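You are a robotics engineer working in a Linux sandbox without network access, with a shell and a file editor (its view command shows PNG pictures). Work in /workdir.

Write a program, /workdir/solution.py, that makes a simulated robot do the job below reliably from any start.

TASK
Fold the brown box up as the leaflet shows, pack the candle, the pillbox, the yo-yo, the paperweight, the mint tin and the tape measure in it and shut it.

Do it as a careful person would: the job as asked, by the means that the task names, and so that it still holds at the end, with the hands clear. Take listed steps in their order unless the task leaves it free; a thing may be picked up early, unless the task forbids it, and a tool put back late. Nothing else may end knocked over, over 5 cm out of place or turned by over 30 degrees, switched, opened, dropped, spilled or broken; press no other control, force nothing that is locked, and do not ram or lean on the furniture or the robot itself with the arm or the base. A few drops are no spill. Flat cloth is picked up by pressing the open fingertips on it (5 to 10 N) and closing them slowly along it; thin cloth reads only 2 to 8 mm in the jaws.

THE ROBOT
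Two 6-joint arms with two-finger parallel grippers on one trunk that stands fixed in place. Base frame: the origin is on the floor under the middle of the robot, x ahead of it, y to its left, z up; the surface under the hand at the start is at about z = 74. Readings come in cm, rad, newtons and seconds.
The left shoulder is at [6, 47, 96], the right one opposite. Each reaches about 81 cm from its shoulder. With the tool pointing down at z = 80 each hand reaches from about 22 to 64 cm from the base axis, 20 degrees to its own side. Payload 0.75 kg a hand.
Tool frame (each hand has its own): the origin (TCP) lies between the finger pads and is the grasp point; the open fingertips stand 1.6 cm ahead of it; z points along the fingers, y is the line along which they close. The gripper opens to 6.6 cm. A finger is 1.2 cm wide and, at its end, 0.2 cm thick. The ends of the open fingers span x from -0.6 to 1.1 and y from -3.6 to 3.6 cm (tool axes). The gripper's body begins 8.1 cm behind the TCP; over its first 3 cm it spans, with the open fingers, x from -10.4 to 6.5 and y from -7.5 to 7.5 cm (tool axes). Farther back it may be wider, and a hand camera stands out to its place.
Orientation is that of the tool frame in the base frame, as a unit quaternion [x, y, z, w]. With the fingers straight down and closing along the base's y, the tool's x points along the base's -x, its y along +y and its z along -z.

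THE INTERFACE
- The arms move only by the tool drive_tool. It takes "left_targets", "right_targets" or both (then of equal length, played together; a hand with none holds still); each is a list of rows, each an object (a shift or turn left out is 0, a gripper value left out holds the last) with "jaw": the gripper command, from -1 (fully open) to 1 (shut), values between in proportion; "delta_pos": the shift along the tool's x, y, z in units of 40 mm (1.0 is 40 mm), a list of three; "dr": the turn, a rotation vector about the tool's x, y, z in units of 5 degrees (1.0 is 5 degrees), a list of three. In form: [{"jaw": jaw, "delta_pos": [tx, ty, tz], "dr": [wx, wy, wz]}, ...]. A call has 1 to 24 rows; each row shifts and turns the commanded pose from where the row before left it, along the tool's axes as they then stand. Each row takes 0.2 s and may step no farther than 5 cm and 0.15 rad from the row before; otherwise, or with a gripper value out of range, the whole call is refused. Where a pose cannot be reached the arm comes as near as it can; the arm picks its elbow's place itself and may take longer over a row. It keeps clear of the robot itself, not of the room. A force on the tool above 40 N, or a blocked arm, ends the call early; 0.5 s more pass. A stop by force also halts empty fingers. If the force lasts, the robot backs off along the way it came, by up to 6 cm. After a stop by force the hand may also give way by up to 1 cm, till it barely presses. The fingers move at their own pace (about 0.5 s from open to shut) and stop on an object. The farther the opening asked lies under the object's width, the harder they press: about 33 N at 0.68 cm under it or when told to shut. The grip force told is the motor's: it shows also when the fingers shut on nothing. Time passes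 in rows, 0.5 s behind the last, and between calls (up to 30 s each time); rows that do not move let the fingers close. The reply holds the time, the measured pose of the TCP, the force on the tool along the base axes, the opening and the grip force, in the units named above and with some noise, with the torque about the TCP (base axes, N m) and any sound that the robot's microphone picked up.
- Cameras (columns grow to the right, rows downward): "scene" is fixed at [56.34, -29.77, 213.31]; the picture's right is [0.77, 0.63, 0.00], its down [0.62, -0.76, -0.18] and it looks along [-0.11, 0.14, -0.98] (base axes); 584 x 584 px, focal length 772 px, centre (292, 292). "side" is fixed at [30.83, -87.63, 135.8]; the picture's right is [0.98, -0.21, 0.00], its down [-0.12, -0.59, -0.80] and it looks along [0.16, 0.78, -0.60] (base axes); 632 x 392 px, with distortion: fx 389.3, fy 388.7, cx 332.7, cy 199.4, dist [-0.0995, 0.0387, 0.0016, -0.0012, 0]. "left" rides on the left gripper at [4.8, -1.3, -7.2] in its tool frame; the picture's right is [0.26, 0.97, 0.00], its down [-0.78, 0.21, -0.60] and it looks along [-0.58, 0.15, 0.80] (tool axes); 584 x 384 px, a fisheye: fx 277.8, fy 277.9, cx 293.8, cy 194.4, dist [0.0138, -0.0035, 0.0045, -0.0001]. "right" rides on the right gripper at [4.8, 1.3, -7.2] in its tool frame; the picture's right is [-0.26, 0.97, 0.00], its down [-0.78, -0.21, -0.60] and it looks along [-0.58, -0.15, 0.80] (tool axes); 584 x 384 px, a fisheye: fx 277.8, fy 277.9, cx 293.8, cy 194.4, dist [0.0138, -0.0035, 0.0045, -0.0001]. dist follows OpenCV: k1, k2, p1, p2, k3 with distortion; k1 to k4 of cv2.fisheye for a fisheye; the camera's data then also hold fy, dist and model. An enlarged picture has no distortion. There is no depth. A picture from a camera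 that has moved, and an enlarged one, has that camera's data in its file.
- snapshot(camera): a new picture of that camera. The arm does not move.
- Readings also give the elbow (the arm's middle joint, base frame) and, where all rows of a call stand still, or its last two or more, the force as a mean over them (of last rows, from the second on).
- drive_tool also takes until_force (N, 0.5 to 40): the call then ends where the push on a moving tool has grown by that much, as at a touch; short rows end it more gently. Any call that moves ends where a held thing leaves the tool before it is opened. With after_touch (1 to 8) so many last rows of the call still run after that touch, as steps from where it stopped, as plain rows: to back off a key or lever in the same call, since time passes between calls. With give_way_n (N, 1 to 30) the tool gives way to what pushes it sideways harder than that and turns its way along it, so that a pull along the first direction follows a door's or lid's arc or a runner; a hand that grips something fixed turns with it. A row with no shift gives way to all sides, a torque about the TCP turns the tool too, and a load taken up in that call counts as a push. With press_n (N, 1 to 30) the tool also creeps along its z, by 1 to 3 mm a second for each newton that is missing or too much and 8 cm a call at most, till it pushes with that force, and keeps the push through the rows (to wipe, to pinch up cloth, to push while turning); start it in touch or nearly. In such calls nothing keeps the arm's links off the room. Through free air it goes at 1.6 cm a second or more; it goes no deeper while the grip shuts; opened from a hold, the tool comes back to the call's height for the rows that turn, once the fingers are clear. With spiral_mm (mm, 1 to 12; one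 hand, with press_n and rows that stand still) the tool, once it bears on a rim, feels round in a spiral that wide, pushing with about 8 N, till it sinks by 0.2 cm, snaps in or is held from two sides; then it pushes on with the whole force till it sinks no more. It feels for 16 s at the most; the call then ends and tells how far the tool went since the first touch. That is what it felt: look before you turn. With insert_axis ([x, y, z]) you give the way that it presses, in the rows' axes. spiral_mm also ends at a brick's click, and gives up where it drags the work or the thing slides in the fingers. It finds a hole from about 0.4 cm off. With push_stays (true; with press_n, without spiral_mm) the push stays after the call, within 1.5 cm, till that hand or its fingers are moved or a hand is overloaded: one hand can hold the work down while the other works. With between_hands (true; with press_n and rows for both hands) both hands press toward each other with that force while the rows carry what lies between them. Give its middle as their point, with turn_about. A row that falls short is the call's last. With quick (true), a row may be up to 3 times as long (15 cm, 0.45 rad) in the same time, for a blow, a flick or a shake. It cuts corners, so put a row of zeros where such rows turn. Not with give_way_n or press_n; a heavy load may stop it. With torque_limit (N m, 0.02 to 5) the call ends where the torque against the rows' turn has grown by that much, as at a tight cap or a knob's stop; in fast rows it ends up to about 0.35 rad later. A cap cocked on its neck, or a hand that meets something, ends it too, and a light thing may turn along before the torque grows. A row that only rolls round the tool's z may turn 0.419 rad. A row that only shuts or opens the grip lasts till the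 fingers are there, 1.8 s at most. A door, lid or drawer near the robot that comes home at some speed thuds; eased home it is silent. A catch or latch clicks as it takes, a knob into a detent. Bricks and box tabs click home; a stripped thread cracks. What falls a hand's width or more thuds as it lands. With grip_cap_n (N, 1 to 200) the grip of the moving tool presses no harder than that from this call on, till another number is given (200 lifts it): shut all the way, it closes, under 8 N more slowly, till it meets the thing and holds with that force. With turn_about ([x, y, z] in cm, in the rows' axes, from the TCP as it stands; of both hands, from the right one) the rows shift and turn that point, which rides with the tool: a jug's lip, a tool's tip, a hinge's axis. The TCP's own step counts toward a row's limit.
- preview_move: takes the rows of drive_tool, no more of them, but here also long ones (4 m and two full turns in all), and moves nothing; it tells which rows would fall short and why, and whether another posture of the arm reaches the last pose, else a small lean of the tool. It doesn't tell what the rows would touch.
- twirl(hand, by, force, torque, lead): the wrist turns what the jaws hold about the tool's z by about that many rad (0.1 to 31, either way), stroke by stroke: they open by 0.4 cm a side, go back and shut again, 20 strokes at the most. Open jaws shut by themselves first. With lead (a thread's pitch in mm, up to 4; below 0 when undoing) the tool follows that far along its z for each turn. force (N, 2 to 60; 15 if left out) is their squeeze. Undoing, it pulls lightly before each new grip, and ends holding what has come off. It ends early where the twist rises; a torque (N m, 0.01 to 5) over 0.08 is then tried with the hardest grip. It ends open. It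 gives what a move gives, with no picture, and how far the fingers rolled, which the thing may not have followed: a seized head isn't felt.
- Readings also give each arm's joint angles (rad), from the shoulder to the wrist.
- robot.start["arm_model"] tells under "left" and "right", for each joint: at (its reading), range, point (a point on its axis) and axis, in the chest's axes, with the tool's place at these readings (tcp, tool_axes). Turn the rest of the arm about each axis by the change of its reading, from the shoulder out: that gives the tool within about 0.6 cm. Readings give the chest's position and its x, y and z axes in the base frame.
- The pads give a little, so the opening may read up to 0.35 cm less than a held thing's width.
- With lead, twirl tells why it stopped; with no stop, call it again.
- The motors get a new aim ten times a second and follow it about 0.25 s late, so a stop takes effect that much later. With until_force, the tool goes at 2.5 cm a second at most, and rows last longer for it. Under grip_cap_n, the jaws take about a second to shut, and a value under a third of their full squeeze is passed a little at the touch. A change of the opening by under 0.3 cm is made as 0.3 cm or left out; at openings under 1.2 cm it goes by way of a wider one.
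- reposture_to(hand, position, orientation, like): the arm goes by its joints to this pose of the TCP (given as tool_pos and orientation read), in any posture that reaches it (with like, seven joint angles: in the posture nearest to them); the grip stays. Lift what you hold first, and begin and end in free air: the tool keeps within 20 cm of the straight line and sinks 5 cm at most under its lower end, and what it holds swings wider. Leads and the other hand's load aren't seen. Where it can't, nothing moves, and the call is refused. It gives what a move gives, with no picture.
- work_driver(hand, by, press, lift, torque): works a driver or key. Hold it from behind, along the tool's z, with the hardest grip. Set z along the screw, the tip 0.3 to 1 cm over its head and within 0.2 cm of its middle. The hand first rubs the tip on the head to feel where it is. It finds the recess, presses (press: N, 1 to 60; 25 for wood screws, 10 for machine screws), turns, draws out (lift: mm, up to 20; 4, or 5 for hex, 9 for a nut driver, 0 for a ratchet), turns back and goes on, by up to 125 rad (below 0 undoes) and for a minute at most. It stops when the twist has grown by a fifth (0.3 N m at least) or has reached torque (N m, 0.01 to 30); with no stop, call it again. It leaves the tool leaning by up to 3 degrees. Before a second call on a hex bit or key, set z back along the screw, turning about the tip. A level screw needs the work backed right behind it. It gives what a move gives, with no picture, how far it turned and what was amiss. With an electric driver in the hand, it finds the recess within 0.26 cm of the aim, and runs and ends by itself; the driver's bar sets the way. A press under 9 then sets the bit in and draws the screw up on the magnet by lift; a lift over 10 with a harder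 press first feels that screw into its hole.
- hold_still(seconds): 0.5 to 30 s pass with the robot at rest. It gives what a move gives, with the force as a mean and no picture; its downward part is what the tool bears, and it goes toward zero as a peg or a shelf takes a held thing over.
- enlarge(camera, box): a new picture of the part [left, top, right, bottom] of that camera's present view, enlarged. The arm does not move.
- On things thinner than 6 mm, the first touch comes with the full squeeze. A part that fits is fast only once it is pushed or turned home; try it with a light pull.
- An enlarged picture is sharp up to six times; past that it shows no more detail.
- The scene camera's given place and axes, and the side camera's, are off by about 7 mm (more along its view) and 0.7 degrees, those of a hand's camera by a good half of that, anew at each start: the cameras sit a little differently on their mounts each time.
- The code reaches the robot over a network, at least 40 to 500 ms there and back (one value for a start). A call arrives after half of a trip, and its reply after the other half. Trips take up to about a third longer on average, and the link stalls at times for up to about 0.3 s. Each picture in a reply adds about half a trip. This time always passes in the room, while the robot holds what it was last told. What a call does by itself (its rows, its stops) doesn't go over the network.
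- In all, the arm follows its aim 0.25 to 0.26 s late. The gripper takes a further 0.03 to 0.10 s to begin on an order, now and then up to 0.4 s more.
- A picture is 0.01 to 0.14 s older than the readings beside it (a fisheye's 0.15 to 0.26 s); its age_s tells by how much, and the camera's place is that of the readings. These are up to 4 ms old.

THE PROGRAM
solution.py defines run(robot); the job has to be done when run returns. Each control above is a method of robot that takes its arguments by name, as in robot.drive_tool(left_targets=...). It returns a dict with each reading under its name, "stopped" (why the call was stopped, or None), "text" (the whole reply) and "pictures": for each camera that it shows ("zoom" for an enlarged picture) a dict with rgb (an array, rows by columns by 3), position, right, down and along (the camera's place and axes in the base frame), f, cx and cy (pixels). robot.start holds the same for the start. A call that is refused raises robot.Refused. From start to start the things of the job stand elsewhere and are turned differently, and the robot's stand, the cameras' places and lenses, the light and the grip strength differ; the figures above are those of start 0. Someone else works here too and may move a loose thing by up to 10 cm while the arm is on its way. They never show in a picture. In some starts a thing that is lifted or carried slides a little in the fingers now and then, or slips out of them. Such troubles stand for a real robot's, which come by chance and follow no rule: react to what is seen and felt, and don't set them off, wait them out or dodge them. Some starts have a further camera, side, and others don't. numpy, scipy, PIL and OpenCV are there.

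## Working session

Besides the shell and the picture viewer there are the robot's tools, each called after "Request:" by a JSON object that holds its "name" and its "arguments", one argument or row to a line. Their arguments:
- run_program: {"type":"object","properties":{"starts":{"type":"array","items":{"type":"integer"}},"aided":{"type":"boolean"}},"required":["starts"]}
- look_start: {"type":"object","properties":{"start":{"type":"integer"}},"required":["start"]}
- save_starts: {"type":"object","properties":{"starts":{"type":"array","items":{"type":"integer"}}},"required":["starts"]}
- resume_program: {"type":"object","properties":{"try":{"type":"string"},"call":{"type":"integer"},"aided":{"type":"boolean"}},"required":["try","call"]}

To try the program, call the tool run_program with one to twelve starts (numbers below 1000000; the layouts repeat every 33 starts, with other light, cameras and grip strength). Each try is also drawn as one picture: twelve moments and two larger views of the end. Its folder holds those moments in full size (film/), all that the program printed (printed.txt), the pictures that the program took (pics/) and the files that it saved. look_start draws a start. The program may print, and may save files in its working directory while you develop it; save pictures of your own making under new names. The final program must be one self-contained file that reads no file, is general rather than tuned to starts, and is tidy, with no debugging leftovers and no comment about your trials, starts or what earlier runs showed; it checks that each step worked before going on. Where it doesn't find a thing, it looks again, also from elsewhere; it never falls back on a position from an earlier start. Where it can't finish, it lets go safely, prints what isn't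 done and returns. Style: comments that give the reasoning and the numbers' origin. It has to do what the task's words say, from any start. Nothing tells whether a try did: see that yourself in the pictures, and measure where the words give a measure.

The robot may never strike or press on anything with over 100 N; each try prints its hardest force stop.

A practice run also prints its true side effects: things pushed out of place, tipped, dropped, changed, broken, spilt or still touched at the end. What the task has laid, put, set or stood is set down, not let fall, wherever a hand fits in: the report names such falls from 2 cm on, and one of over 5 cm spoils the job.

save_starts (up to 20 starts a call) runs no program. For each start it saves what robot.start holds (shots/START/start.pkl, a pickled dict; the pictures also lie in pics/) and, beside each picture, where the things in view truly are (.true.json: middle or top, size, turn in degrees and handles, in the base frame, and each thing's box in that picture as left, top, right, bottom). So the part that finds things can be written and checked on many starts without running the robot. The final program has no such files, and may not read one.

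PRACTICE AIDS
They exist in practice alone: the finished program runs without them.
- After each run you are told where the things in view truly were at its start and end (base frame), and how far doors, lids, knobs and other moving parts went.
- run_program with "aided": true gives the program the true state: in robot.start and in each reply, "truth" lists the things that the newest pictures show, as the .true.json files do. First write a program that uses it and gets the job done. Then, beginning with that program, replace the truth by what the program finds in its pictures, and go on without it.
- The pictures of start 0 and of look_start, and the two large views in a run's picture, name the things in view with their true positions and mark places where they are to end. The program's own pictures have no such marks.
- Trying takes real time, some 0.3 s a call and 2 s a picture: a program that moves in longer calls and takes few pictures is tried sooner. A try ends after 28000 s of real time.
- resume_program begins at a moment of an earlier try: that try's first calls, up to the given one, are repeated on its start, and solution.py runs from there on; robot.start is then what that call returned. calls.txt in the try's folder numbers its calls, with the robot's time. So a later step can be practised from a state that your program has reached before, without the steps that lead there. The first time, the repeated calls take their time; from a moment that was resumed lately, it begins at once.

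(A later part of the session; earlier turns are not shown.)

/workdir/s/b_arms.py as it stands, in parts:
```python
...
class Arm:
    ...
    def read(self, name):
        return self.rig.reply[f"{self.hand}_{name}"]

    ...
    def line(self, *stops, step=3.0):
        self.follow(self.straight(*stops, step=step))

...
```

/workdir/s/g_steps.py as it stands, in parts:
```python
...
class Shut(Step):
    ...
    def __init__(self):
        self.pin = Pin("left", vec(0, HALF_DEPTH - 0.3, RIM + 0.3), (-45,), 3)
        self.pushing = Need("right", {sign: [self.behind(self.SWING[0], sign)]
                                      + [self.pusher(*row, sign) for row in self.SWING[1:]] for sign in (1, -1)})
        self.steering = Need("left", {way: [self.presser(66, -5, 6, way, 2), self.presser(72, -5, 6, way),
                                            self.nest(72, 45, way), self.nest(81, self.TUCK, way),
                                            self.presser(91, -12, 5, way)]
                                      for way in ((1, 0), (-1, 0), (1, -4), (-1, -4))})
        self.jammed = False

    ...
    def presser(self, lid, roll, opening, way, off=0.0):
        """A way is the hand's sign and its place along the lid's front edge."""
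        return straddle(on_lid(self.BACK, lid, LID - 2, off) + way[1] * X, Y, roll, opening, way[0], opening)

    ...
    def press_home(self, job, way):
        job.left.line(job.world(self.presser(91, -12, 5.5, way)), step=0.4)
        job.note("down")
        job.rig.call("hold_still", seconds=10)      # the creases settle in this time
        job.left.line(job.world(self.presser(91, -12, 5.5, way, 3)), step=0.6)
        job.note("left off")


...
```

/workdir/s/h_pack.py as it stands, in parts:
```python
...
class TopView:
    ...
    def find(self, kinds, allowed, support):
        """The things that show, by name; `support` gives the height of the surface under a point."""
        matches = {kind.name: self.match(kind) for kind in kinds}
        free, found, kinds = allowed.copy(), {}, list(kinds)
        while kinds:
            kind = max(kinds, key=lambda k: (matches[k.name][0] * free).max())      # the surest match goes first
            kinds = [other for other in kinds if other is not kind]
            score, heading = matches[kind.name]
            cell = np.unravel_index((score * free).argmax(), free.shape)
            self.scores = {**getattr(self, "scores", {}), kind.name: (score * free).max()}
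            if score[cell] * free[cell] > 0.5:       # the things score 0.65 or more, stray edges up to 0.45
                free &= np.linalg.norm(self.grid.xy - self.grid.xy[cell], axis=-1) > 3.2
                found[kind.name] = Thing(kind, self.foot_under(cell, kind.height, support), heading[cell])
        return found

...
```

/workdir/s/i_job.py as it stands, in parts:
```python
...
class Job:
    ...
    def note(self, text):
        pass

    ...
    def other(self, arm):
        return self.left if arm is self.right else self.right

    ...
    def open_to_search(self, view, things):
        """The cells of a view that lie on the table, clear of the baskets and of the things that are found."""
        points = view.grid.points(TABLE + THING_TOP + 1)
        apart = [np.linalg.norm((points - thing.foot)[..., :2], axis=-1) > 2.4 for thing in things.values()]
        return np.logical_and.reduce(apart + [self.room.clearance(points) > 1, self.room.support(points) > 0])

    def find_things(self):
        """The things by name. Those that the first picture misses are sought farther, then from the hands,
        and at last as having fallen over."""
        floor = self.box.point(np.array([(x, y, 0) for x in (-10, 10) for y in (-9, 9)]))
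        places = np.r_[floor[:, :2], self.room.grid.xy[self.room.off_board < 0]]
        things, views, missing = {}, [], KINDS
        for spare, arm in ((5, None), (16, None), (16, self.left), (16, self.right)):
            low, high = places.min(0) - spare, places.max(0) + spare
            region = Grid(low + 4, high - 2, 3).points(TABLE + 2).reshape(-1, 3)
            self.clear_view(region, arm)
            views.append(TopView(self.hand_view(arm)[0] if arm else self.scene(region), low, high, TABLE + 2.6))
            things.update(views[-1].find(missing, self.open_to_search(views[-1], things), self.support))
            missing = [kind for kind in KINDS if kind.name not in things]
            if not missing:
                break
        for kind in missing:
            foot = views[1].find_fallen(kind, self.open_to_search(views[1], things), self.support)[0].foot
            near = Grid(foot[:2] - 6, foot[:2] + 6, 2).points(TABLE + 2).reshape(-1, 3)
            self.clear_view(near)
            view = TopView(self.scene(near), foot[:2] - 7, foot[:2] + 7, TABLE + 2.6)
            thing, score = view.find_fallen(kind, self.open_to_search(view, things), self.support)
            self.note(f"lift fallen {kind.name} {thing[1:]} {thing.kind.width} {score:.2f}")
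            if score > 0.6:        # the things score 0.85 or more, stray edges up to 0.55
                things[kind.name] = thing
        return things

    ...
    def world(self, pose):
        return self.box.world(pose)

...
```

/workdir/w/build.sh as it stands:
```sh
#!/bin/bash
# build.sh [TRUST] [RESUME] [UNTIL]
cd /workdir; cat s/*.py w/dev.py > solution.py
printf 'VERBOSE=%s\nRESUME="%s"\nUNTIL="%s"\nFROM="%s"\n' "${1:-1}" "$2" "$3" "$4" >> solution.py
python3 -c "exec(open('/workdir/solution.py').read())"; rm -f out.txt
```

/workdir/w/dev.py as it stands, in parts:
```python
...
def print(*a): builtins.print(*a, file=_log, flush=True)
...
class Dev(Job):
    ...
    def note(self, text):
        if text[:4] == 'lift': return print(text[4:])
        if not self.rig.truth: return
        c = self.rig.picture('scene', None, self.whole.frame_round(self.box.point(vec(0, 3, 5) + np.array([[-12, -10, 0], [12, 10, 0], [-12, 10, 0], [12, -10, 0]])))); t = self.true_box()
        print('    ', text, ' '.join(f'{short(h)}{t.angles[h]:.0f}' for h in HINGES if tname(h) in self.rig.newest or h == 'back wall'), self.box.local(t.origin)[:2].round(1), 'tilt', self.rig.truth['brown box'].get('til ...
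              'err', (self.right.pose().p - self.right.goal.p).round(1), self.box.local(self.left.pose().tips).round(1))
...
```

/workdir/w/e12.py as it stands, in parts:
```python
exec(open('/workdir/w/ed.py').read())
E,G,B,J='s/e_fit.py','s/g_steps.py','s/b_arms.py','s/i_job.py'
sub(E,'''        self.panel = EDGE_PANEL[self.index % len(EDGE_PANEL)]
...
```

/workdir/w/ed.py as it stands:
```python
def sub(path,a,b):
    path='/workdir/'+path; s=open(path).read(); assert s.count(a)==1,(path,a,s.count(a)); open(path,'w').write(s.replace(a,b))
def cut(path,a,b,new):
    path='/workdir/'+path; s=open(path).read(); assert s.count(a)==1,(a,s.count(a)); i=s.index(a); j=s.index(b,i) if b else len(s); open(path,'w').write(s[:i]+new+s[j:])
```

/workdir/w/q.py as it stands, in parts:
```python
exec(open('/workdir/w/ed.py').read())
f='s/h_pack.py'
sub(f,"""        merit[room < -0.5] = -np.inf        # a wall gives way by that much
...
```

```bash
cd /workdir; cat > /tmp/e1.py <<'EOF'
exec(open('w/ed.py').read())
sub('s/i_job.py', """            things.update(views[-1].find(missing, self.open_to_search(views[-1], things), self.support))
""", """            for name, thing in views[-1].find(missing, self.open_to_search(views[-1], things), self.support).items():
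                # From a slant the foot of a thing that is known can pass for the top of one that is missing.
                self.note(f"lift found {name} {spare} {arm and arm.hand} {views[-1].scores[name]:.2f}" if spare > 5 else "none")
                if all(np.linalg.norm(thing.foot - other.foot) > 3.5 for other in things.values()):
                    things[name] = thing
""")
sub('w/dev.py', """        if text[:4] == 'lift': return print(text[4:])
""", """        if text == 'none': return
        if text[:4] == 'lift': return print(text[4:])
""")
EOF
python3 /tmp/e1.py; w/build.sh 1 "088_start78/state_857.pkl" "" ""
```

```text
(no output)
```

Request:
{"name": "resume_program", "arguments": {
  "try": "088_start78",
  "call": 857,
  "aided": true
}}

```text
start 78: the program ran to its end; ended at 2126 s after 329 calls; force stops 1, the hardest at 40 N; side effects: none; picture: runs/089_start78/film.png
truly, at the start (base frame, cm): brown box middle [41.3, -26.9, 74.1], turned -163.0 degrees; candle middle [43.1, 12.7, 76.2], turned -81.0 degrees; brown box inside top [41.3, -27.1, 74.3], turned -163.0 degrees; pillbox middle [44.6, 3.8, 75.8], turned -81.0 degrees; yo-yo middle [52.0, 14.1, 76.2], turned -81.0 degrees; paperweight middle [53.4, 5.3, 75.9], turned -81.0 degrees; mint tin middle [60.8, 15.6, 75.7], turned -81.0 degrees; tape measure middle [62.1, 6.7, 75.7], turned -81.0 degrees; brown box right front ear middle [26.1, -20.0, 74.1], turned to -0.0 degrees (shut 90.0, open 0.0); brown box front wall middle [38.0, -16.5, 74.1], turned to -0.0 degrees (shut 90.0, open 0.0); brown box wall top middle [37.2, -14.0, 74.1], turned to -0.0 degrees (shut 90.0, open 0.0); brown box inner wall middle [36.5, -11.6, 74.1], turned to 0.0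 degrees (shut 90.0, open 0.0); brown box right side middle [29.4, -30.6, 74.1], turned to 0.0 degrees (shut 90.0, open 0.0); brown box left front ear middle [49.8, -12.5, 74.1], turned to -0.0 degrees (shut 90.0, open 0.0); brown box left side middle [53.1, -23.2, 74.1], turned to 0.0 degrees (shut 90.0, open 0.0); brown box right back ear middle [32.7, -41.0, 74.1], turned to 0.0 degrees (shut 90.0, open 0.0)
truly, at the end (base frame, cm): brown box middle [36.7, -11.5, 74.1], turned 178.0 degrees; candle middle [30.6, -14.2, 75.6], turned 18.0 degrees; brown box inside top [36.7, -11.6, 74.3], turned 178.0 degrees; pillbox middle [30.5, -8.2, 75.2], turned -136.0 degrees; yo-yo middle [35.6, -15.4, 75.6], turned -43.0 degrees; paperweight middle [35.9, -8.7, 75.3], turned -123.0 degrees; mint tin middle [42.0, -15.2, 75.1], turned -93.0 degrees; tape measure middle [42.3, -9.1, 75.2], turned -45.0 degrees; brown box right back ear middle [28.8, -19.5, 76.4], turned to 89.4 degrees (shut 90.0, open 0.0); brown box back wall middle [36.4, -20.2, 76.4], turned to 87.1 degrees (shut 90.0, open 0.0); brown box lid middle [36.7, -12.2, 78.9], turned to 91.2 degrees (shut 90.0, open 0.0); brown box right lid wing middle [27.2, -11.4, 77.2], turned to 96.7 degrees (shut 90.0, open 0.0); brown box right side middle [26.6, -11.0, 76.4], turned to 89.7 degrees (shut 90.0, open 0.0); brown box left back ear middle [44.0, -20.1, 76.4], turned to 89.5 degrees (shut 90.0, open 0.0); brown box left lid wing middle [46.3, -12.3, 77.2], turned to 92.1 degrees (shut 90.0, open 0.0); brown box wall top middle [37.1, -3.1, 78.7], turned to 84.1 degrees (shut 90.0, open 0.0)
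truly, parts that move: brown box right front ear turns from 90 (shut) to 0 (open) degrees: -0 at the start, -25.9 to 125.7 on the way, 89.6 at the end; brown box front wall turns from 90 (shut) to 0 (open) degrees: -0 at the start, -0.1 to 90.7 on the way, 89.4 at the end; brown box wall top turns from 90 (shut) to 0 (open) degrees: -0 at the start, -0 to 97.8 on the way, 84.1 at the end; brown box inner wall turns from 90 (shut) to 0 (open) degrees: 0 at the start, -0.1 to 108.8 on the way, 94.9 at the end; brown box right side turns from 90 (shut) to 0 (open) degrees: 0 at the start, 0 to 145.3 on the way, 89.7 at the end; brown box left front ear turns from 90 (shut) to 0 (open) degrees: -0 at the start, -22.9 to 123.2 on the way, 90.1 at the end; brown box left side turns from 90 (shut) to 0 (open) degrees: 0 at the start, 0 to 144.4 on the way, 89.2 at the end; brown box right back ear turns from 90 (shut) to 0 (open) degrees: 0 at the start, -25.9 to 172 on the way, 89.4 at the end
```

```bash
cd /workdir; cut -c1-200 runs/089_start78/out.txt | head -40; for r in runs/088_*; do echo "== $r"; awk '/STEP.*shutting/{f=1} f' $r/out.txt | cut -c1-170 | grep -v "^ *way" | tail -n 4; done
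```

```text
STEP 857 packing the candle, the pillbox, the yo-yo, the paperweight, the mint tin, the tape measure
 found candle 16 left 0.55
 fallen candle (array([29.91,  2.11, 74.  ]), 15, 90) 4.6 0.93
  things cand e1.2 pill e0.8 yo-y e0.8 pape e0.9 mint e0.9 tape e0.9
  move 864 candle right [29.9  2.1] -> [36.2 -0.1] pitch 20 
     seen [0. 0.] w 4.54
  look 886 t1555 [ 37.3 -13.8] 7 err [-0.7 -0.7 -0.8] K68/72 fbe80/94
  things cand e0.8 pill e0.8 yo-y e0.8 pape e0.9 mint e0.9 tape e0.9
  move 887 candle right [36.2  0.1] -> [ 31.3 -17.6] pitch 0 packs
     seen [ 0.12 -0.12] w 4.49
  look 908 t1594 [ 37.3 -13.8] 7 err [-0.7 -0.7 -0.8] K68/72 fbe80/94
  things cand[-6.2 -2.9] e1.1 pill e0.8 yo-y e0.8 pape e0.9 mint e0.9 tape e0.9
  move 909 pillbox right [43.8  4.9] -> [ 30.6 -11.5] pitch 15 packs
     seen [ 0.   -0.12] w 3.75
  look 932 t1636 [ 37.3 -13.8] 7 err [-0.7 -0.7 -0.8] K68/72 fbe80/94
  things cand[-6.2 -2.9] e1.1 pill[-6.4  3.2] e0.9 yo-y e0.8 pape e0.9 mint e0.9 tape e0.9
  move 933 yo-yo left [52.2 14.6] -> [34.1 -0.3] pitch 10 
     seen [ 0.   -0.38] w 4.83
  look 955 t1680 [ 37.3 -13.8] 7 err [-0.7 -0.7 -0.8] K68/72 fbe80/94
  things cand[-6.2 -2.9] e1.1 pill[-6.4  3.2] e1.0 yo-y e0.8 pape e0.9 mint e0.9 tape e0.9
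  move 957 yo-yo right [34.4  0. ] -> [ 37.  -17.8] pitch 0 packs
     seen [ 0.   -0.12] w 4.84
  look 980 t1722 [ 37.3 -13.8] 7 err [-0.7 -0.7 -0.8] K68/72
  things cand[-6.2 -2.9] e1.1 pill[-6.4  3.2] e1.0 yo-y[-1. -4.] e1.1 pape e0.9 mint e0.9 tape e0.9
  move 981 paperweight left [53.   5.7] -> [34.4  1.8] pitch 20 
     seen [ 0.   -0.25] w 4.45
  look 1003 t1764 [ 37.3 -13.8] 7 err [-0.7 -0.7 -0.7] K68/72 fbe80/94
  things cand[-6.2 -2.9] e1.1 pill[-6.4  3.2] e1.0 yo-y[-1. -4.] e1.1 pape e0.8 mint e0.9 tape e0.9
  move 1005 paperweight right [33.9  2.4] -> [ 36.3 -11. ] pitch 0 packs
     seen [ 0.   -0.12] w 4.47
  look 1029 t1809 [ 37.3 -13.8] 7 err [-0.7 -0.7 -0.8] K68/72
  things cand[-6.2 -2.9] e1.1 pill[-6.4  3.2] e1.0 yo-y[-1. -4.] e1.1 pape[-1.   2.8] e1.0 mint e0.9 tape e0.9
  move 1030 mint tin left [61.2 15.4] -> [34.  2.] pitch 20 
     seen [ 0.   -0.38] w 4.12
  look 1053 t1854 [ 37.3 -13.8] 7 err [-0.7 -0.7 -0.7] K68/72 fbe80/94
  things cand[-6.2 -2.9] e1.1 pill[-6.4  3.2] e1.0 yo-y[-1. -4.] e1.1 pape[-1.   2.8] e1.0 mint e0.7 tape e0.9
  move 1055 mint tin right [33.9  2.3] -> [ 43.1 -16.6] pitch 0 packs
     seen [ 0.25 -0.12] w 4.13
  look 1078 t1898 [ 37.3 -13.8] 7 err [-0.7 -0.7 -0.8] K68/72
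  things cand[-6.2 -2.9] e1.1 pill[-6.4  3.2] e0.9 yo-y[-1. -4.] e1.1 pape[-1.   2.8] e1.0 mint[ 5.4 -3.4] e1.1 tape e0.9
== runs/088_start41
     in F89 T81 I98 B86 L85 K103 nfe90 nbe89 [-0.2  0.7] tilt 0 err [-0.3 -0.2 -0.5] [-3.9  6.2  5.8]
     down F89 T81 I98 B88 L91 K88 nfe90 nbe89 [-0.2  0.7] tilt 0 err [-0.4 -0.1 -0.6] [-4.4  7.9  4.4]
     left off F89 T81 I98 B88 L92 K88 nfe90 nbe89 [-0.2  0.7] tilt 0 err [-0.5 -0.1 -0.6] [-4.4  8.   7.3]
  look 1079 t1986 [ 38.8 -12.4] 4 err [ 0.2 -1.  -1.1] B88/88 nw90/98
== runs/088_start44
     in F89 T83 I96 B85 L84 K90 nfe90 nbe89 [-0.5 -0.3] tilt 0 err [-0.4 -0.1 -0.4] [-4.1  6.3  5.9]
     down F89 T83 I96 B87 L90 K88 nfe90 nbe89 [-0.5 -0.3] tilt 0 err [-0.4 -0.1 -0.5] [-4.5  8.   4.5]
     left off F89 T83 I96 B87 L89 K89 nfe90 nbe89 [-0.5 -0.3] tilt 0 err [-0.5 -0.1 -0.5] [-4.5  8.1  7.2]
  look 1106 t1811 [ 38.1 -11.3] 4 err [0.5 0.2 1.2] B88/87 fw90/96 nw90/97
== runs/088_start67
     in F89 T81 I98 B87 L85 K101 ffe90 nbe89 [-0.8 -0.3] tilt 0 err [-0.3 -0.2 -0.3] [0.2 6.3 5.9]
     down F89 T81 I98 B87 L91 K88 nfe90 nbe89 [-0.8 -0.3] tilt 0 err [-0.4 -0.2 -0.3] [-0.5  8.   4.7]
     left off F89 T81 I98 B87 L92 K88 fbe89 nbe89 [-0.8 -0.3] tilt 0 err [-0.4 -0.2 -0.4] [-0.4  8.2  7.4]
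  look 1168 t1902 [ 38.6 -10.2] 9 err [0.8 0.4 0.4] B88/87
== runs/088_start71
     in F89 T82 I97 B86 L85 K103 nfe90 nbe89 [-1.2  0.2] tilt 0 err [-0.2 -0.1  0.1] [-4.   6.2  5.7]
     down F89 T82 I97 B87 L92 K88 nfe90 nbe89 [-1.2  0.2] tilt 0 err [-0.2 -0.1  0.1] [-4.5  8.   4.2]
     left off F89 T82 I97 B88 L92 K87 nfe90 nbe89 [-1.2  0.2] tilt 0 err [-0.3 -0.   0.1] [-4.4  8.1  7. ]
  look 1098 t1792 [ 38.7 -11. ] 8 err [ 1.1 -0.1  0. ] B87/87 K82 fbe104/89 fw78/97 nbe100/89 nw78/96
== runs/088_start72
     in F89 T81 I98 B87 L85 K103 nfe90 nbe89 [-0.2 -0.7] tilt 0 err [-0.1 -0.1 -0. ] [-3.9  6.   6. ]
     down F89 T81 I98 B87 L91 K88 nfe90 nbe90 [-0.2 -0.7] tilt 0 err [-0.2 -0.   0. ] [-4.5  7.8  4.5]
     left off F89 T81 I98 B88 L92 K88 nfe90 nbe90 [-0.2 -0.7] tilt 0 err [-0.2 -0.   0.1] [-4.5  8.   7.2]
  look 1360 t2496 [40.8 -9.3] 4 err [0.2 0.5 1.3] B87/87 fbe102/89 fw80 nbe82/89 nw78/96
== runs/088_start73
     in F89 T81 I98 B87 L85 K96 ffe90 nbe90 [-0.4 -0.2] tilt 0 err [-0.3 -0.2 -0.3] [0.1 6.1 6. ]
     down F89 T81 I98 B87 L92 K87 nfe90 nbe90 [-0.4 -0.1] tilt 0 err [-0.4 -0.2 -0.3] [-0.4  8.   4.4]
     left off F89 T81 I98 B86 L91 K88 fbe89 nbe89 [-0.4 -0.1] tilt 0 err [-0.4 -0.2 -0.4] [-0.3  8.1  7.2]
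  look 974 t2014 [ 37.2 -10.2] 8 err [ 0.3 -0.1 -0.1] B87/86 fbe78/89 fw78/93 nbe82/89 nw78/95
== runs/088_start75
     in F89 T81 I98 B86 L85 K100 nfe90 nbe89 [-0.2  0.1] tilt 0 err [-0.4  0.1 -0.3] [-4.   6.1  6. ]
     down F89 T81 I98 B87 L92 K88 nfe90 nbe89 [-0.2  0.1] tilt 0 err [-0.5  0.1 -0.4] [-4.4  8.1  4.3]
     left off F89 T81 I98 B87 L91 K88 nfe90 nbe89 [-0.2  0.1] tilt 0 err [-0.6  0.1 -0.5] [-4.2  8.1  7.2]
  look 1240 t2162 [ 38.8 -11.2] 7 err [ 0.1  0.  -0.7] B87/87 K94 fbe104/89 fw88/96 nw82/94
== runs/088_start78
== runs/088_start80
     in F89 T80 I98 B86 L85 K100 nfe90 nbe91 [-0.3 -0.5] tilt 0 err [-0.2  0.  -0.4] [-3.9  6.3  5.9]
     down F89 T80 I98 B87 L91 K88 nfe90 nbe91 [-0.3 -0.5] tilt 0 err [-0.3  0.1 -0.5] [-4.3  8.   4.5]
     left off F89 T81 I98 B89 L92 K88 nfe90 nbe91 [-0.3 -0.5] tilt 0 err [-0.3  0.1 -0.5] [-4.4  8.2  7.1]
  look 1177 t2115 [ 38.6 -11.3] 7 err [0.2 0.5 1.1] B87/87 fbe76/90 fw82/92 nbe100/90 nw96/91
== runs/088_start81
     in F89 T83 I96 B85 L85 K100 nfe90 nbe89 [-0.2 -0.5] tilt 0 err [-0.2 -0.2 -0.2] [-4.   6.2  5.8]
     down F89 T83 I96 B87 L92 K88 nfe90 nbe90 [-0.3 -0.5] tilt 0 err [-0.3 -0.1 -0.3] [-4.6  7.8  4.4]
     left off F89 T83 I96 B87 L91 K88 nfe90 nbe89 [-0.3 -0.5] tilt 0 err [-0.4 -0.1 -0.3] [-4.5  8.   7. ]
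  look 1207 t1986 [40.8 -9.3] 4 err [0.2 0.3 0.8] B87/87 fbe102/89 fw78 nbe96/89 nw78/95
== runs/088_start84
     in F89 T81 I98 B87 L85 K108 nfe90 nbe89 [ 0.2 -0.1] tilt 0 err [-0.4 -0.2 -0.2] [-3.9  6.2  5.9]
     down F89 T81 I98 B88 L91 K88 nfe90 nbe90 [0.1 0. ] tilt 0 err [-0.5 -0.1 -0.2] [-4.5  7.8  4.6]
     left off F89 T81 I98 B88 L92 K88 nfe90 nbe90 [0.1 0. ] tilt 0 err [-0.6 -0.  -0.1] [-4.4  8.   7.3]
  look 1111 t1864 [ 40.  -10.8] 3 err [-0.2  0.  -0.8] B88/88 fw90/96
== runs/088_start85
     in F89 T81 I98 B85 L85 K100 nfe90 nbe89 [-0.5 -0.3] tilt 0 err [-0.4 -0.1 -0.5] [-3.9  6.2  5.9]
     down F89 T81 I98 B87 L92 K88 nfe90 nbe90 [-0.5 -0.3] tilt 0 err [-0.5 -0.1 -0.6] [-4.4  7.9  4.6]
     left off F89 T81 I98 B87 L92 K88 nfe90 nbe89 [-0.5 -0.3] tilt 0 err [-0.6 -0.1 -0.7] [-4.4  8.   7.4]
  look 940 t1635 [41.1 -9. ] 3 err [0.6 0.3 0.5] B86/87 fbe104/89 nbe78/89 nw80/93
```

```bash
cd /workdir; for n in 44 72 85 81; do echo == $n; grep " l " runs/088_start$n/trace.txt | tail -n 7 | head -5| cut -c1-170; done; grep "^cal" runs/088_start44/out.txt
```

```text
== 44
1091 1757 l 12  [-4.    6.23  5.78] e [-0.12  0.03  0.17] F [0. 1. 4.] p0 w2.7/2.74 f0.7 r [0.1 0.3 0.3] box [-0.5 -0.3] 0 86.3 way [-1  1  1  1  1 -1] t [-0.4 -0.3  0.3]
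1093 1762 l 20  [-4.    6.8   5.75] e [-0.48 -0.17  0.21] F [-7. 13.  2.] p0 w3.0/3.06 f1.1 r [0.  0.2 0.2] box [-0.5 -0.3] 0 86.5 way [ 1  1 -1 -1  1  1] t [-0.4 -0.3  0
1094 1764 l 7  [-4.    8.17  5.54] e [-0.54 -0.37  0.25] F [  9. -19.  -3.] p0 w5.5/5.47 f0.6 r [ 0.1  0.2 -0.1] box [-0.5 -0.3] 0 86.5 way [-1 -1  1  1 -1 -1] t [-0.4 -0
1095 1765 l 4  [-4.    8.24  4.3 ] e [-0.51 -0.25  0.17] F [ 1. -3.  5.] p0 w5.5/5.47 f0.0 r [ 0.2  0.2 -0.2] box [-0.5 -0.3] 0 87.0 way [-1  1  1  1 -1 -1] t [-0.4 -0.3 
1098 1778 l 6  [-4.    8.24  7.3 ] e [-0.48 -0.1  -0.05] F [-0. -2. -8.] p0 w5.5/5.47 f0.1 r [ 0.4  0.6 -0.1] box [-0.5 -0.3] 0 86.9 way [-1 -1 -1 -1  1  1] t [-0.4 -0.3 
== 72
1345 2440 l 12  [-4.    6.23  5.78] e [ 0.06 -0.18  0.23] F [ 2. -1.  6.] p0 w2.7/2.67 f0.0 r [0.  0.3 0.5] box [-0.2 -0.7] 0 86.5 way [-1  1  1  1  1 -1] t [-0.5 -0.4  0
1347 2446 l 20  [-4.    6.8   5.75] e [-0.3  -0.24  0.16] F [-9. 14.  2.] p0 w3.0/2.98 f0.3 r [ 0.  -0.1  0.5] box [-0.2 -0.7] 0 86.7 way [ 1  1 -1 -1  1  1] t [-0.5 -0.4
1348 2448 l 7  [-4.    8.17  5.54] e [-0.5  -0.52  0.1 ] F [ 12. -18.  -4.] p0 w5.5/5.47 f0.2 r [-0.   0.1 -0. ] box [-0.2 -0.7] 0 86.7 way [-1 -1  1  1 -1 -1] t [-0.5 -0
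1349 2449 l 4  [-4.    8.24  4.3 ] e [-0.48 -0.46  0.24] F [ 1. -4.  5.] p0 w5.5/5.47 f0.2 r [-0.2  0.   0.2] box [-0.2 -0.7] 0 87.4 way [-1  1  1  1 -1 -1] t [-0.5 -0.4 
1352 2462 l 6  [-4.    8.24  7.3 ] e [-0.5  -0.27 -0.11] F [ 1. -4. -7.] p0 w5.5/5.47 f0.1 r [0.4 0.3 0.1] box [-0.2 -0.7] 0 88.0 way [-1 -1 -1 -1  1  1] t [-0.5 -0.4  0.
== 85
925 1580 l 12  [-4.    6.23  5.78] e [ 0.08 -0.    0.12] F [1. 1. 6.] p0 w2.7/2.7 f0.4 r [0.  0.  0.3] box [-0.5 -0.3] 0 86.4 way [-1  1  1  1  1 -1] t [-0.2 -0.1  0.1]
927 1585 l 20  [-4.    6.8   5.75] e [-0.16 -0.34  0.2 ] F [-8. 11.  2.] p0 w3.0/3.02 f0.2 r [-0.2 -0.   0.1] box [-0.5 -0.3] 0 86.7 way [ 1  1 -1 -1  1  1] t [-0.2 -0.1 
928 1588 l 7  [-4.    8.17  5.54] e [-0.43 -0.37  0.24] F [ 10. -17.  -4.] p0 w5.5/5.54 f0.4 r [ 0.1  0.1 -0.4] box [-0.5 -0.3] 0 86.7 way [-1 -1  1  1 -1 -1] t [-0.2 -0.
929 1589 l 4  [-4.    8.24  4.3 ] e [-0.41 -0.33  0.3 ] F [ 1. -0.  6.] p0 w5.5/5.51 f0.1 r [-0.1 -0.1 -0.1] box [-0.5 -0.3] 0 87.1 way [-1  1  1  1 -1 -1] t [-0.2 -0.1  
932 1602 l 6  [-4.    8.24  7.3 ] e [-0.39 -0.29  0.05] F [ 1. -3. -7.] p0 w5.5/5.53 f0.1 r [ 0.4  0.1 -0.3] box [-0.5 -0.3] 0 87.1 way [-1 -1 -1 -1  1  1] t [-0.2 -0.1  
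== 81
1192 1932 l 12  [-4.    6.23  5.78] e [-0.02 -0.05  0.06] F [-2.  3.  6.] p0 w2.7/2.63 f0.6 r [ 0.2 -0.   0.4] box [-0.2 -0.5] 0 86.5 way [-1  1  1  1  1 -1] t [-0.4 -0.4
1194 1937 l 20  [-4.    6.8   5.75] e [-0.35 -0.27  0.13] F [-9. 14.  2.] p0 w3.0/3.04 f0.7 r [-0.4 -0.   0.1] box [-0.2 -0.5] 0 86.7 way [ 1  1 -1 -1  1  1] t [-0.4 -0.4
1195 1939 l 7  [-4.    8.17  5.54] e [-0.59 -0.52  0.06] F [ 12. -19.  -5.] p0 w5.5/5.55 f0.8 r [-0.1  0.2 -0.1] box [-0.3 -0.5] 0 86.7 way [-1 -1  1  1 -1 -1] t [-0.4 -0
1196 1940 l 4  [-4.    8.24  4.3 ] e [-0.58 -0.46  0.14] F [ 1. -4.  6.] p0 w5.5/5.55 f0.0 r [-0.1  0.1 -0.3] box [-0.3 -0.5] 0 87.2 way [-1  1  1  1 -1 -1] t [-0.4 -0.4 
1199 1953 l 6  [-4.    8.24  7.3 ] e [-0.49 -0.22 -0.34] F [ 0. -1. -8.] p0 w5.5/5.54 f0.0 r [ 0.3  0.5 -0.1] box [-0.3 -0.5] 0 87.1 way [-1 -1 -1 -1  1  1] t [-0.4 -0.4 
cal right 8 [ 0.04  0.11 -0.14 -0.3  -2.59  1.2 ] [-0.04  0.17  0.48] t 34.6
cal left 15 [-2.01  0.06 -0.26  3.72  1.16  0.03] [0.2  0.32 0.06] t 128.1
```

```bash
cd /workdir; cat > /tmp/e1.py <<'EOF'
exec(open('w/ed.py').read())
sub('s/h_pack.py', "free[cell] > 0.5:       # the things score 0.65 or more, stray edges up to 0.45", "free[cell] > 0.57:      # the things score 0.65 or more, stray edges up to 0.55")
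sub('s/g_steps.py', "        job.left.line(job.world(self.presser(91, -12, 5.5, way)), step=0.4)\n", "        job.left.line(job.world(self.presser(93, -12, 5.5, way)), step=0.4)\n")
sub('s/g_steps.py', "self.presser(91, -12, 5, way)]", "self.presser(93, -12, 5, way)]")
EOF
python3 /tmp/e1.py; cat w/t29.py; ls shots/3 shots/3/pics; timeout 300 python3 w/mock.py 3
```

```text
exec(open('/workdir/w/mock.py').read().split("if __name__")[0])
def setup(n):
    st,T=start(n); r=Robot(st); j=Mock(r); j.T=T; r.cmd={a.hand:a.sent[:2] for a in j.rig.arms}; j.log=[]; j.survey(); return j,T
def picture(j,boxes=(),S=7):
    g=Grid((0,-80),(90,50),1/S); v=np.ascontiguousarray(g.view(j.whole,TABLE)[...,::-1]).astype(np.uint8); h=j.room.grid.look_up(j.room.height,g.xy)
    v[h>1.2]=v[h>1.2]*.6+(0,0,100); v[abs(j.room.support(g.xy))<.15]=(0,255,255); v[abs(g.xy[...,0]-19.3)<.1]=(255,0,255)
    for b,c in boxes:
        for p in g.cells(b.edges()): cv2.circle(v,(int(p[0]),int(p[1])),1,c,-1)
    for x in range(10,90,10):
        for y in range(-70,50,10): p=g.cells(vec(x,y)); cv2.drawMarker(v,(int(p[0]),int(p[1])),(255,255,255),0,5)
    return np.ascontiguousarray(v.transpose(1,0,2)[::-1,::-1])
if __name__=='__main__':
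    j,T=setup(3); print(j.room.edge,j.box.origin,j.box.yaw,[(k,v['centre']) for k,v in T.items() if 'brown' not in k]); cv2.imwrite('/workdir/w/m.png',picture(j,[(j.box,(0,255,0))]))
shots/3:
pics
start.pkl

shots/3/pics:
000_left.json
000_left.png
000_left.true.json
000_right.json
000_right.png
000_right.true.json
000_scene.json
000_scene.png
000_scene.true.json
000_side.json
000_side.png
000_side.true.json
Stopped (a pose is out of the left arm's reach); looking again.
Stopped (a pose is out of the left arm's reach); looking again.
Stopped (a pose is out of the left arm's reach); looking again.
Stopped (a pose is out of the left arm's reach); looking again.
Stopped (a pose is out of the left arm's reach); looking again.
3 t1111 n512 cpu19 cal6 cal>(26,-31,-53) cal4 Foldtns>(33,-37,-60) Earbei>(44,-31,-60) Foldtwt>(43,-33,-56) RaiseFtfw>(31,-38,-56) RaiseFtfw>(26,-29,-32) [RaiseFtfw -5.0] [RaiseFtfw -0.8] RollFriis>(31,-24,-40) [RollFriis -5.9] Foldtfw>(36,-25,-32) Foldtnw>(47,-35,-56) Foldtnw>(49,-33,-56) [Foldtnw -0.7] Foldftt>(49,-29,-48) [Foldftt -0.2] [BackEatbe -25.6] [RaiseBtbw -4.6] [RaiseBtbw -25.6] Packttm>(26,-36,-12) Packttm>(32,-28,-8) Packttm>(32,-27,0) Shutstl>(26,-22,-4) [Shutstl -2.4] [Shutstl -3.9] maxpitch 25 | BAD carry:0.5/-4.8 Foldtfs:1.8/-0.4 Earbei:2.5/-0.4 RaiseFtfw:-0.9/-2.2 RollFriis:-6.0/0.4 Foldtfw:1.0/-5.4 Shutstl:-2.2/2.4 | GAP 
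```

```bash
cd /workdir; python3 w/t29.py; python3 -c "
import cv2,numpy as np
a=cv2.imread('w/m.png'); b=cv2.imread('shots/3/pics/000_scene.png'); h=a.shape[0]; b=cv2.resize(b,(int(b.shape[1]*h/b.shape[0]),h)); cv2.imwrite('w/m2.png',np.hstack([a,b]))"
```

```text
[21.2   0.69 -0.72] [ 27.2 -34.8  74. ] -53.0 [('candle', [52.2, 1.9, 76.2]), ('pillbox', [45.3, 7.7, 75.8]), ('yo-yo', [46.4, -5.0, 76.2]), ('paperweight', [39.5, 0.8, 75.9]), ('mint tin', [40.6, -11.8, 75.7]), ('tape measure', [33.8, -5.9, 75.7])]
```

View /workdir/w/m2.png

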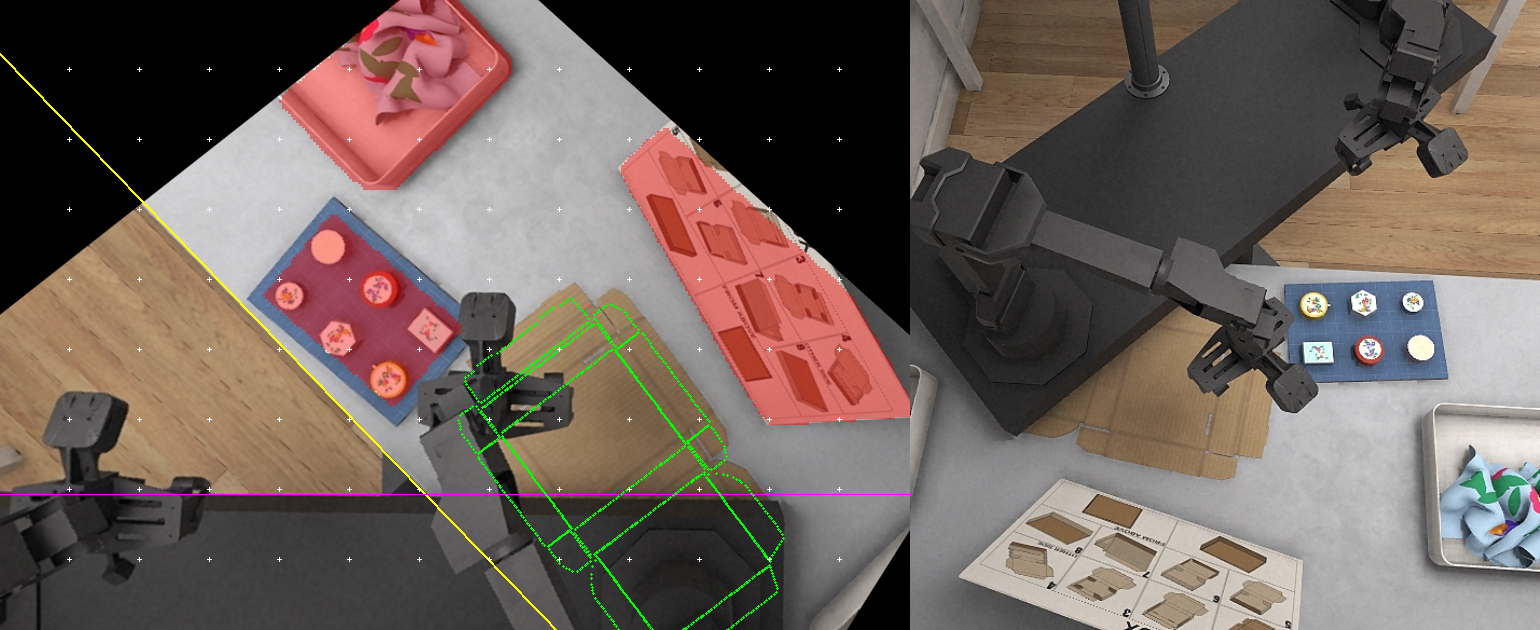

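```bash
cd /workdir; w/build.sh 1 "" "" ""
```

```text
(no output)
```

Request:
{"name": "run_program", "arguments": {
  "starts": [20,21,22,23,24,25,26,27,28,29,30,31],
  "aided": false
}}

```text
start 20: the program ran to its end; ended at 2382 s after 1325 calls; force stops 2, the hardest at 40 N; side effects: none; picture: runs/090_start20/film.png
truly, at the start (base frame, cm): brown box middle [43.4, -0.8, 74.1], turned 178.0 degrees; candle middle [34.0, 31.9, 76.2], turned -88.0 degrees; brown box inside top [43.4, -1.0, 74.3], turned 178.0 degrees; pillbox middle [34.3, 22.9, 75.8], turned -88.0 degrees; yo-yo middle [42.9, 32.3, 76.2], turned -88.0 degrees; paperweight middle [43.3, 23.3, 75.9], turned -88.0 degrees; mint tin middle [51.9, 32.7, 75.7], turned -88.0 degrees; tape measure middle [52.1, 23.7, 75.7], turned -88.0 degrees; brown box right side middle [31.0, -0.4, 74.1], turned to 0.0 degrees (shut 90.0, open 0.0); brown box right front ear middle [31.4, 10.7, 74.1], turned to -0.0 degrees (shut 90.0, open 0.0); brown box right back ear middle [30.7, -11.3, 74.1], turned to 0.0 degrees (shut 90.0, open 0.0); brown box front wall middle [43.8, 10.1, 74.1], turned to -0.0 degrees (shut 90.0, open 0.0); brown box wall top middle [43.8, 12.7, 74.1], turned to -0.0 degrees (shut 90.0, open 0.0); brown box back wall middle [43.1, -11.7, 74.1], turned to -0.0 degrees (shut 90.0, open 0.0); brown box inner wall middle [43.9, 15.2, 74.1], turned to 0.0 degrees (shut 90.0, open 0.0); brown box right lid wing middle [31.3, -22.1, 74.1], turned to 0.0 degrees (shut 90.0, open 0.0)
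truly, at the end (base frame, cm): brown box middle [37.8, -10.4, 74.1], turned -172.0 degrees; candle middle [32.4, -14.1, 75.6], turned -170.0 degrees; brown box inside top [37.8, -10.6, 74.3], turned -172.0 degrees; pillbox middle [31.3, -7.5, 75.2], turned -95.0 degrees; yo-yo middle [37.4, -14.1, 75.6], turned -79.0 degrees; paperweight middle [35.8, -7.3, 75.3], turned -52.0 degrees; mint tin middle [43.4, -12.6, 75.1], turned -82.0 degrees; tape measure middle [42.5, -6.4, 75.2], turned -82.0 degrees; brown box right back ear middle [31.4, -19.7, 76.4], turned to 89.3 degrees (shut 90.0, open 0.0); brown box back wall middle [39.0, -19.1, 76.4], turned to 87.1 degrees (shut 90.0, open 0.0); blue kit board middle [43.1, 27.8, 74.4], turned -88.0 degrees; brown box lid middle [37.9, -11.1, 78.9], turned to 91.0 degrees (shut 90.0, open 0.0); brown box left back ear middle [46.5, -17.6, 76.4], turned to 89.3 degrees (shut 90.0, open 0.0); brown box right lid wing middle [28.3, -12.1, 77.2], turned to 94.6 degrees (shut 90.0, open 0.0); brown box right side middle [27.7, -11.8, 76.4], turned to 89.5 degrees (shut 90.0, open 0.0); brown box left lid wing middle [47.3, -9.4, 77.2], turned to 92.7 degrees (shut 90.0, open 0.0)
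truly, parts that move: brown box right side turns from 90 (shut) to 0 (open) degrees: 0 at the start, 0 to 145 on the way, 89.5 at the end; brown box right front ear turns from 90 (shut) to 0 (open) degrees: -0 at the start, -23.4 to 125.8 on the way, 89.6 at the end; brown box right back ear turns from 90 (shut) to 0 (open) degrees: 0 at the start, -23.4 to 172 on the way, 89.3 at the end; brown box front wall turns from 90 (shut) to 0 (open) degrees: -0 at the start, -0.1 to 92 on the way, 89.4 at the end; brown box wall top turns from 90 (shut) to 0 (open) degrees: -0 at the start, -0 to 98.1 on the way, 80.7 at the end; brown box back wall turns from 90 (shut) to 0 (open) degrees: -0 at the start, -2.2 to 90.7 on the way, 87.1 at the end; brown box inner wall turns from 90 (shut) to 0 (open) degrees: 0 at the start, -1.2 to 109 on the way, 98.3 at the end; brown box right lid wing turns from 90 (shut) to 0 (open) degrees: 0 at the start, 0 to 172 on the way, 94.6 at the end

start 21: the program ran to its end; ended at 2193 s after 1285 calls; force stops 3, the hardest at 40 N; side effects: none; picture: runs/090_start21/film.png
truly, at the start (base frame, cm): brown box middle [46.2, -14.8, 74.1], turned 150.0 degrees; candle middle [39.1, 12.5, 76.2], turned 0.0 degrees; brown box inside top [46.2, -14.9, 74.3], turned 150.0 degrees; pillbox middle [48.1, 12.5, 75.8], turned 0.0 degrees; yo-yo middle [39.1, 21.5, 76.2], turned 0.0 degrees; paperweight middle [48.1, 21.5, 75.9], turned 0.0 degrees; mint tin middle [39.1, 30.5, 75.7], turned 0.0 degrees; tape measure middle [48.1, 30.3, 75.7], turned 0.0 degrees; brown box right side middle [35.5, -8.6, 74.1], turned to 0.0 degrees (shut 90.0, open 0.0); blue kit board middle [43.6, 21.5, 74.4], turned 0.0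 degrees; brown box right front ear middle [41.0, 1.1, 74.1], turned to -0.0 degrees (shut 90.0, open 0.0); brown box right back ear middle [30.1, -18.1, 74.1], turned to 0.0 degrees (shut 90.0, open 0.0); brown box front wall middle [51.7, -5.3, 74.1], turned to -0.0 degrees (shut 90.0, open 0.0); brown box back wall middle [40.8, -24.3, 74.1], turned to -0.0 degrees (shut 90.0, open 0.0); brown box wall top middle [52.9, -3.0, 74.1], turned to -0.0 degrees (shut 90.0, open 0.0); brown box inner wall middle [54.2, -0.8, 74.1], turned to 0.0 degrees (shut 90.0, open 0.0)
truly, at the end (base frame, cm): brown box middle [40.6, -11.5, 74.1], turned -168.0 degrees; candle middle [35.0, -15.6, 75.6], turned 45.0 degrees; brown box inside top [40.6, -11.6, 74.3], turned -168.0 degrees; pillbox middle [33.7, -9.6, 75.2], turned -30.0 degrees; yo-yo middle [40.6, -15.4, 75.6], turned 61.0 degrees; paperweight middle [38.8, -8.9, 75.3], turned 71.0 degrees; mint tin middle [47.0, -13.6, 75.1], turned 101.0 degrees; tape measure middle [45.9, -7.6, 75.2], turned -60.0 degrees; brown box right back ear middle [34.8, -21.2, 76.4], turned to 89.3 degrees (shut 90.0, open 0.0); brown box back wall middle [42.3, -20.1, 76.4], turned to 87.1 degrees (shut 90.0, open 0.0); blue kit board middle [44.1, 23.2, 74.4], turned 4.0 degrees; brown box right lid wing middle [31.2, -13.8, 77.1], turned to 91.5 degrees (shut 90.0, open 0.0); brown box lid middle [40.7, -12.2, 78.9], turned to 91.4 degrees (shut 90.0, open 0.0); brown box right side middle [30.6, -13.5, 76.4], turned to 89.5 degrees (shut 90.0, open 0.0); brown box left back ear middle [49.7, -18.1, 76.4], turned to 89.3 degrees (shut 90.0, open 0.0); brown box left lid wing middle [50.2, -9.9, 77.1], turned to 88.9 degrees (shut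 90.0, open 0.0)
truly, parts that move: brown box right side turns from 90 (shut) to 0 (open) degrees: 0 at the start, 0 to 144.6 on the way, 89.5 at the end; brown box right front ear turns from 90 (shut) to 0 (open) degrees: -0 at the start, -21.2 to 124.9 on the way, 89.6 at the end; brown box right back ear turns from 90 (shut) to 0 (open) degrees: 0 at the start, -21.2 to 172 on the way, 89.3 at the end; brown box front wall turns from 90 (shut) to 0 (open) degrees: -0 at the start, -0.1 to 90.7 on the way, 89.4 at the end; brown box back wall turns from 90 (shut) to 0 (open) degrees: -0 at the start, -0.9 to 90.7 on the way, 87.1 at the end; brown box wall top turns from 90 (shut) to 0 (open) degrees: -0 at the start, -0 to 98.5 on the way, 80.8 at the end; brown box inner wall turns from 90 (shut) to 0 (open) degrees: 0 at the start, -0.9 to 108.1 on the way, 98.2 at the end; brown box left lid wing turns from 90 (shut) to 0 (open) degrees: 0 at the start, 0 to 164.9 on the way, 88.9 at the end

start 22: the program ran to its end; ended at 1932 s after 1083 calls; force stops 0; side effects: none; picture: runs/090_start22/film.png
truly, at the start (base frame, cm): brown box middle [42.0, -15.5, 74.1], turned -154.0 degrees; candle middle [34.2, 23.9, 76.2], turned -92.0 degrees; brown box inside top [42.1, -15.6, 74.3], turned -154.0 degrees; pillbox middle [34.0, 14.9, 75.8], turned -92.0 degrees; yo-yo middle [43.2, 23.6, 76.2], turned -92.0 degrees; paperweight middle [43.0, 14.6, 75.9], turned -92.0 degrees; mint tin middle [52.2, 23.4, 75.7], turned -92.0 degrees; tape measure middle [51.7, 14.4, 75.7], turned -92.0 degrees; brown box right front ear middle [26.0, -10.8, 74.1], turned to -0.0 degrees (shut 90.0, open 0.0); blue kit board middle [43.1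, 19.1, 74.4], turned -92.0 degrees; brown box wall top middle [36.1, -3.3, 74.1], turned to -0.0 degrees (shut 90.0, open 0.0); brown box front wall middle [37.2, -5.6, 74.1], turned to -0.0 degrees (shut 90.0, open 0.0); brown box inner wall middle [35.0, -1.0, 74.1], turned to 0.0 degrees (shut 90.0, open 0.0); brown box right side middle [30.8, -20.9, 74.1], turned to 0.0 degrees (shut 90.0, open 0.0); brown box left front ear middle [48.3, 0.0, 74.1], turned to -0.0 degrees (shut 90.0, open 0.0); brown box right back ear middle [35.6, -30.6, 74.1], turned to 0.0 degrees (shut 90.0, open 0.0)
truly, at the end (base frame, cm): brown box middle [36.5, -11.2, 74.1], turned -176.0 degrees; candle middle [30.9, -14.5, 75.6], turned -162.0 degrees; brown box inside top [36.5, -11.4, 74.3], turned -176.0 degrees; pillbox middle [30.0, -8.0, 75.2], turned -88.0 degrees; yo-yo middle [36.0, -15.0, 75.6], turned -89.0 degrees; paperweight middle [35.7, -8.3, 75.3], turned -116.0 degrees; mint tin middle [42.4, -14.3, 75.1], turned 94.0 degrees; tape measure middle [42.0, -8.1, 75.2], turned -88.0 degrees; brown box back wall middle [37.1, -20.0, 76.4], turned to 87.2 degrees (shut 90.0, open 0.0); brown box right back ear middle [29.5, -20.1, 76.4], turned to 89.3 degrees (shut 90.0, open 0.0); brown box left back ear middle [44.7, -19.0, 76.4], turned to 89.5 degrees (shut 90.0, open 0.0); blue kit board middle [43.1, 19.1, 74.4], turned -92.0 degrees; brown box lid middle [36.5, -11.9, 78.6], turned to 93.0 degrees (shut 90.0, open 0.0); brown box right lid wing middle [26.9, -12.3, 76.9], turned to 92.8 degrees (shut 90.0, open 0.0); brown box right side middle [26.3, -11.9, 76.4], turned to 89.4 degrees (shut 90.0, open 0.0); brown box left lid wing middle [46.2, -10.9,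 76.9], turned to 88.6 degrees (shut 90.0, open 0.0)
truly, parts that move: brown box right front ear turns from 90 (shut) to 0 (open) degrees: -0 at the start, -38.5 to 127.1 on the way, 89.6 at the end; brown box wall top turns from 90 (shut) to 0 (open) degrees: -0 at the start, -0.1 to 97.8 on the way, 80.9 at the end; brown box front wall turns from 90 (shut) to 0 (open) degrees: -0 at the start, -0.5 to 90.7 on the way, 89.4 at the end; brown box inner wall turns from 90 (shut) to 0 (open) degrees: 0 at the start, -0.7 to 108.9 on the way, 98.1 at the end; brown box right side turns from 90 (shut) to 0 (open) degrees: 0 at the start, 0 to 149.1 on the way, 89.4 at the end; brown box left front ear turns from 90 (shut) to 0 (open) degrees: -0 at the start, -27.9 to 122.1 on the way, 89.6 at the end; brown box right back ear turns from 90 (shut) to 0 (open) degrees: 0 at the start, -38.5 to 172 on the way, 89.3 at the end; brown box right lid wing turns from 90 (shut) to 0 (open) degrees: 0 at the start, 0 to 163.7 on the way, 92.8 at the end

start 23: the program ran to its end; ended at 2827 s after 1524 calls; force stops 1, the hardest at 40 N; side effects: none; picture: runs/090_start23/film.png
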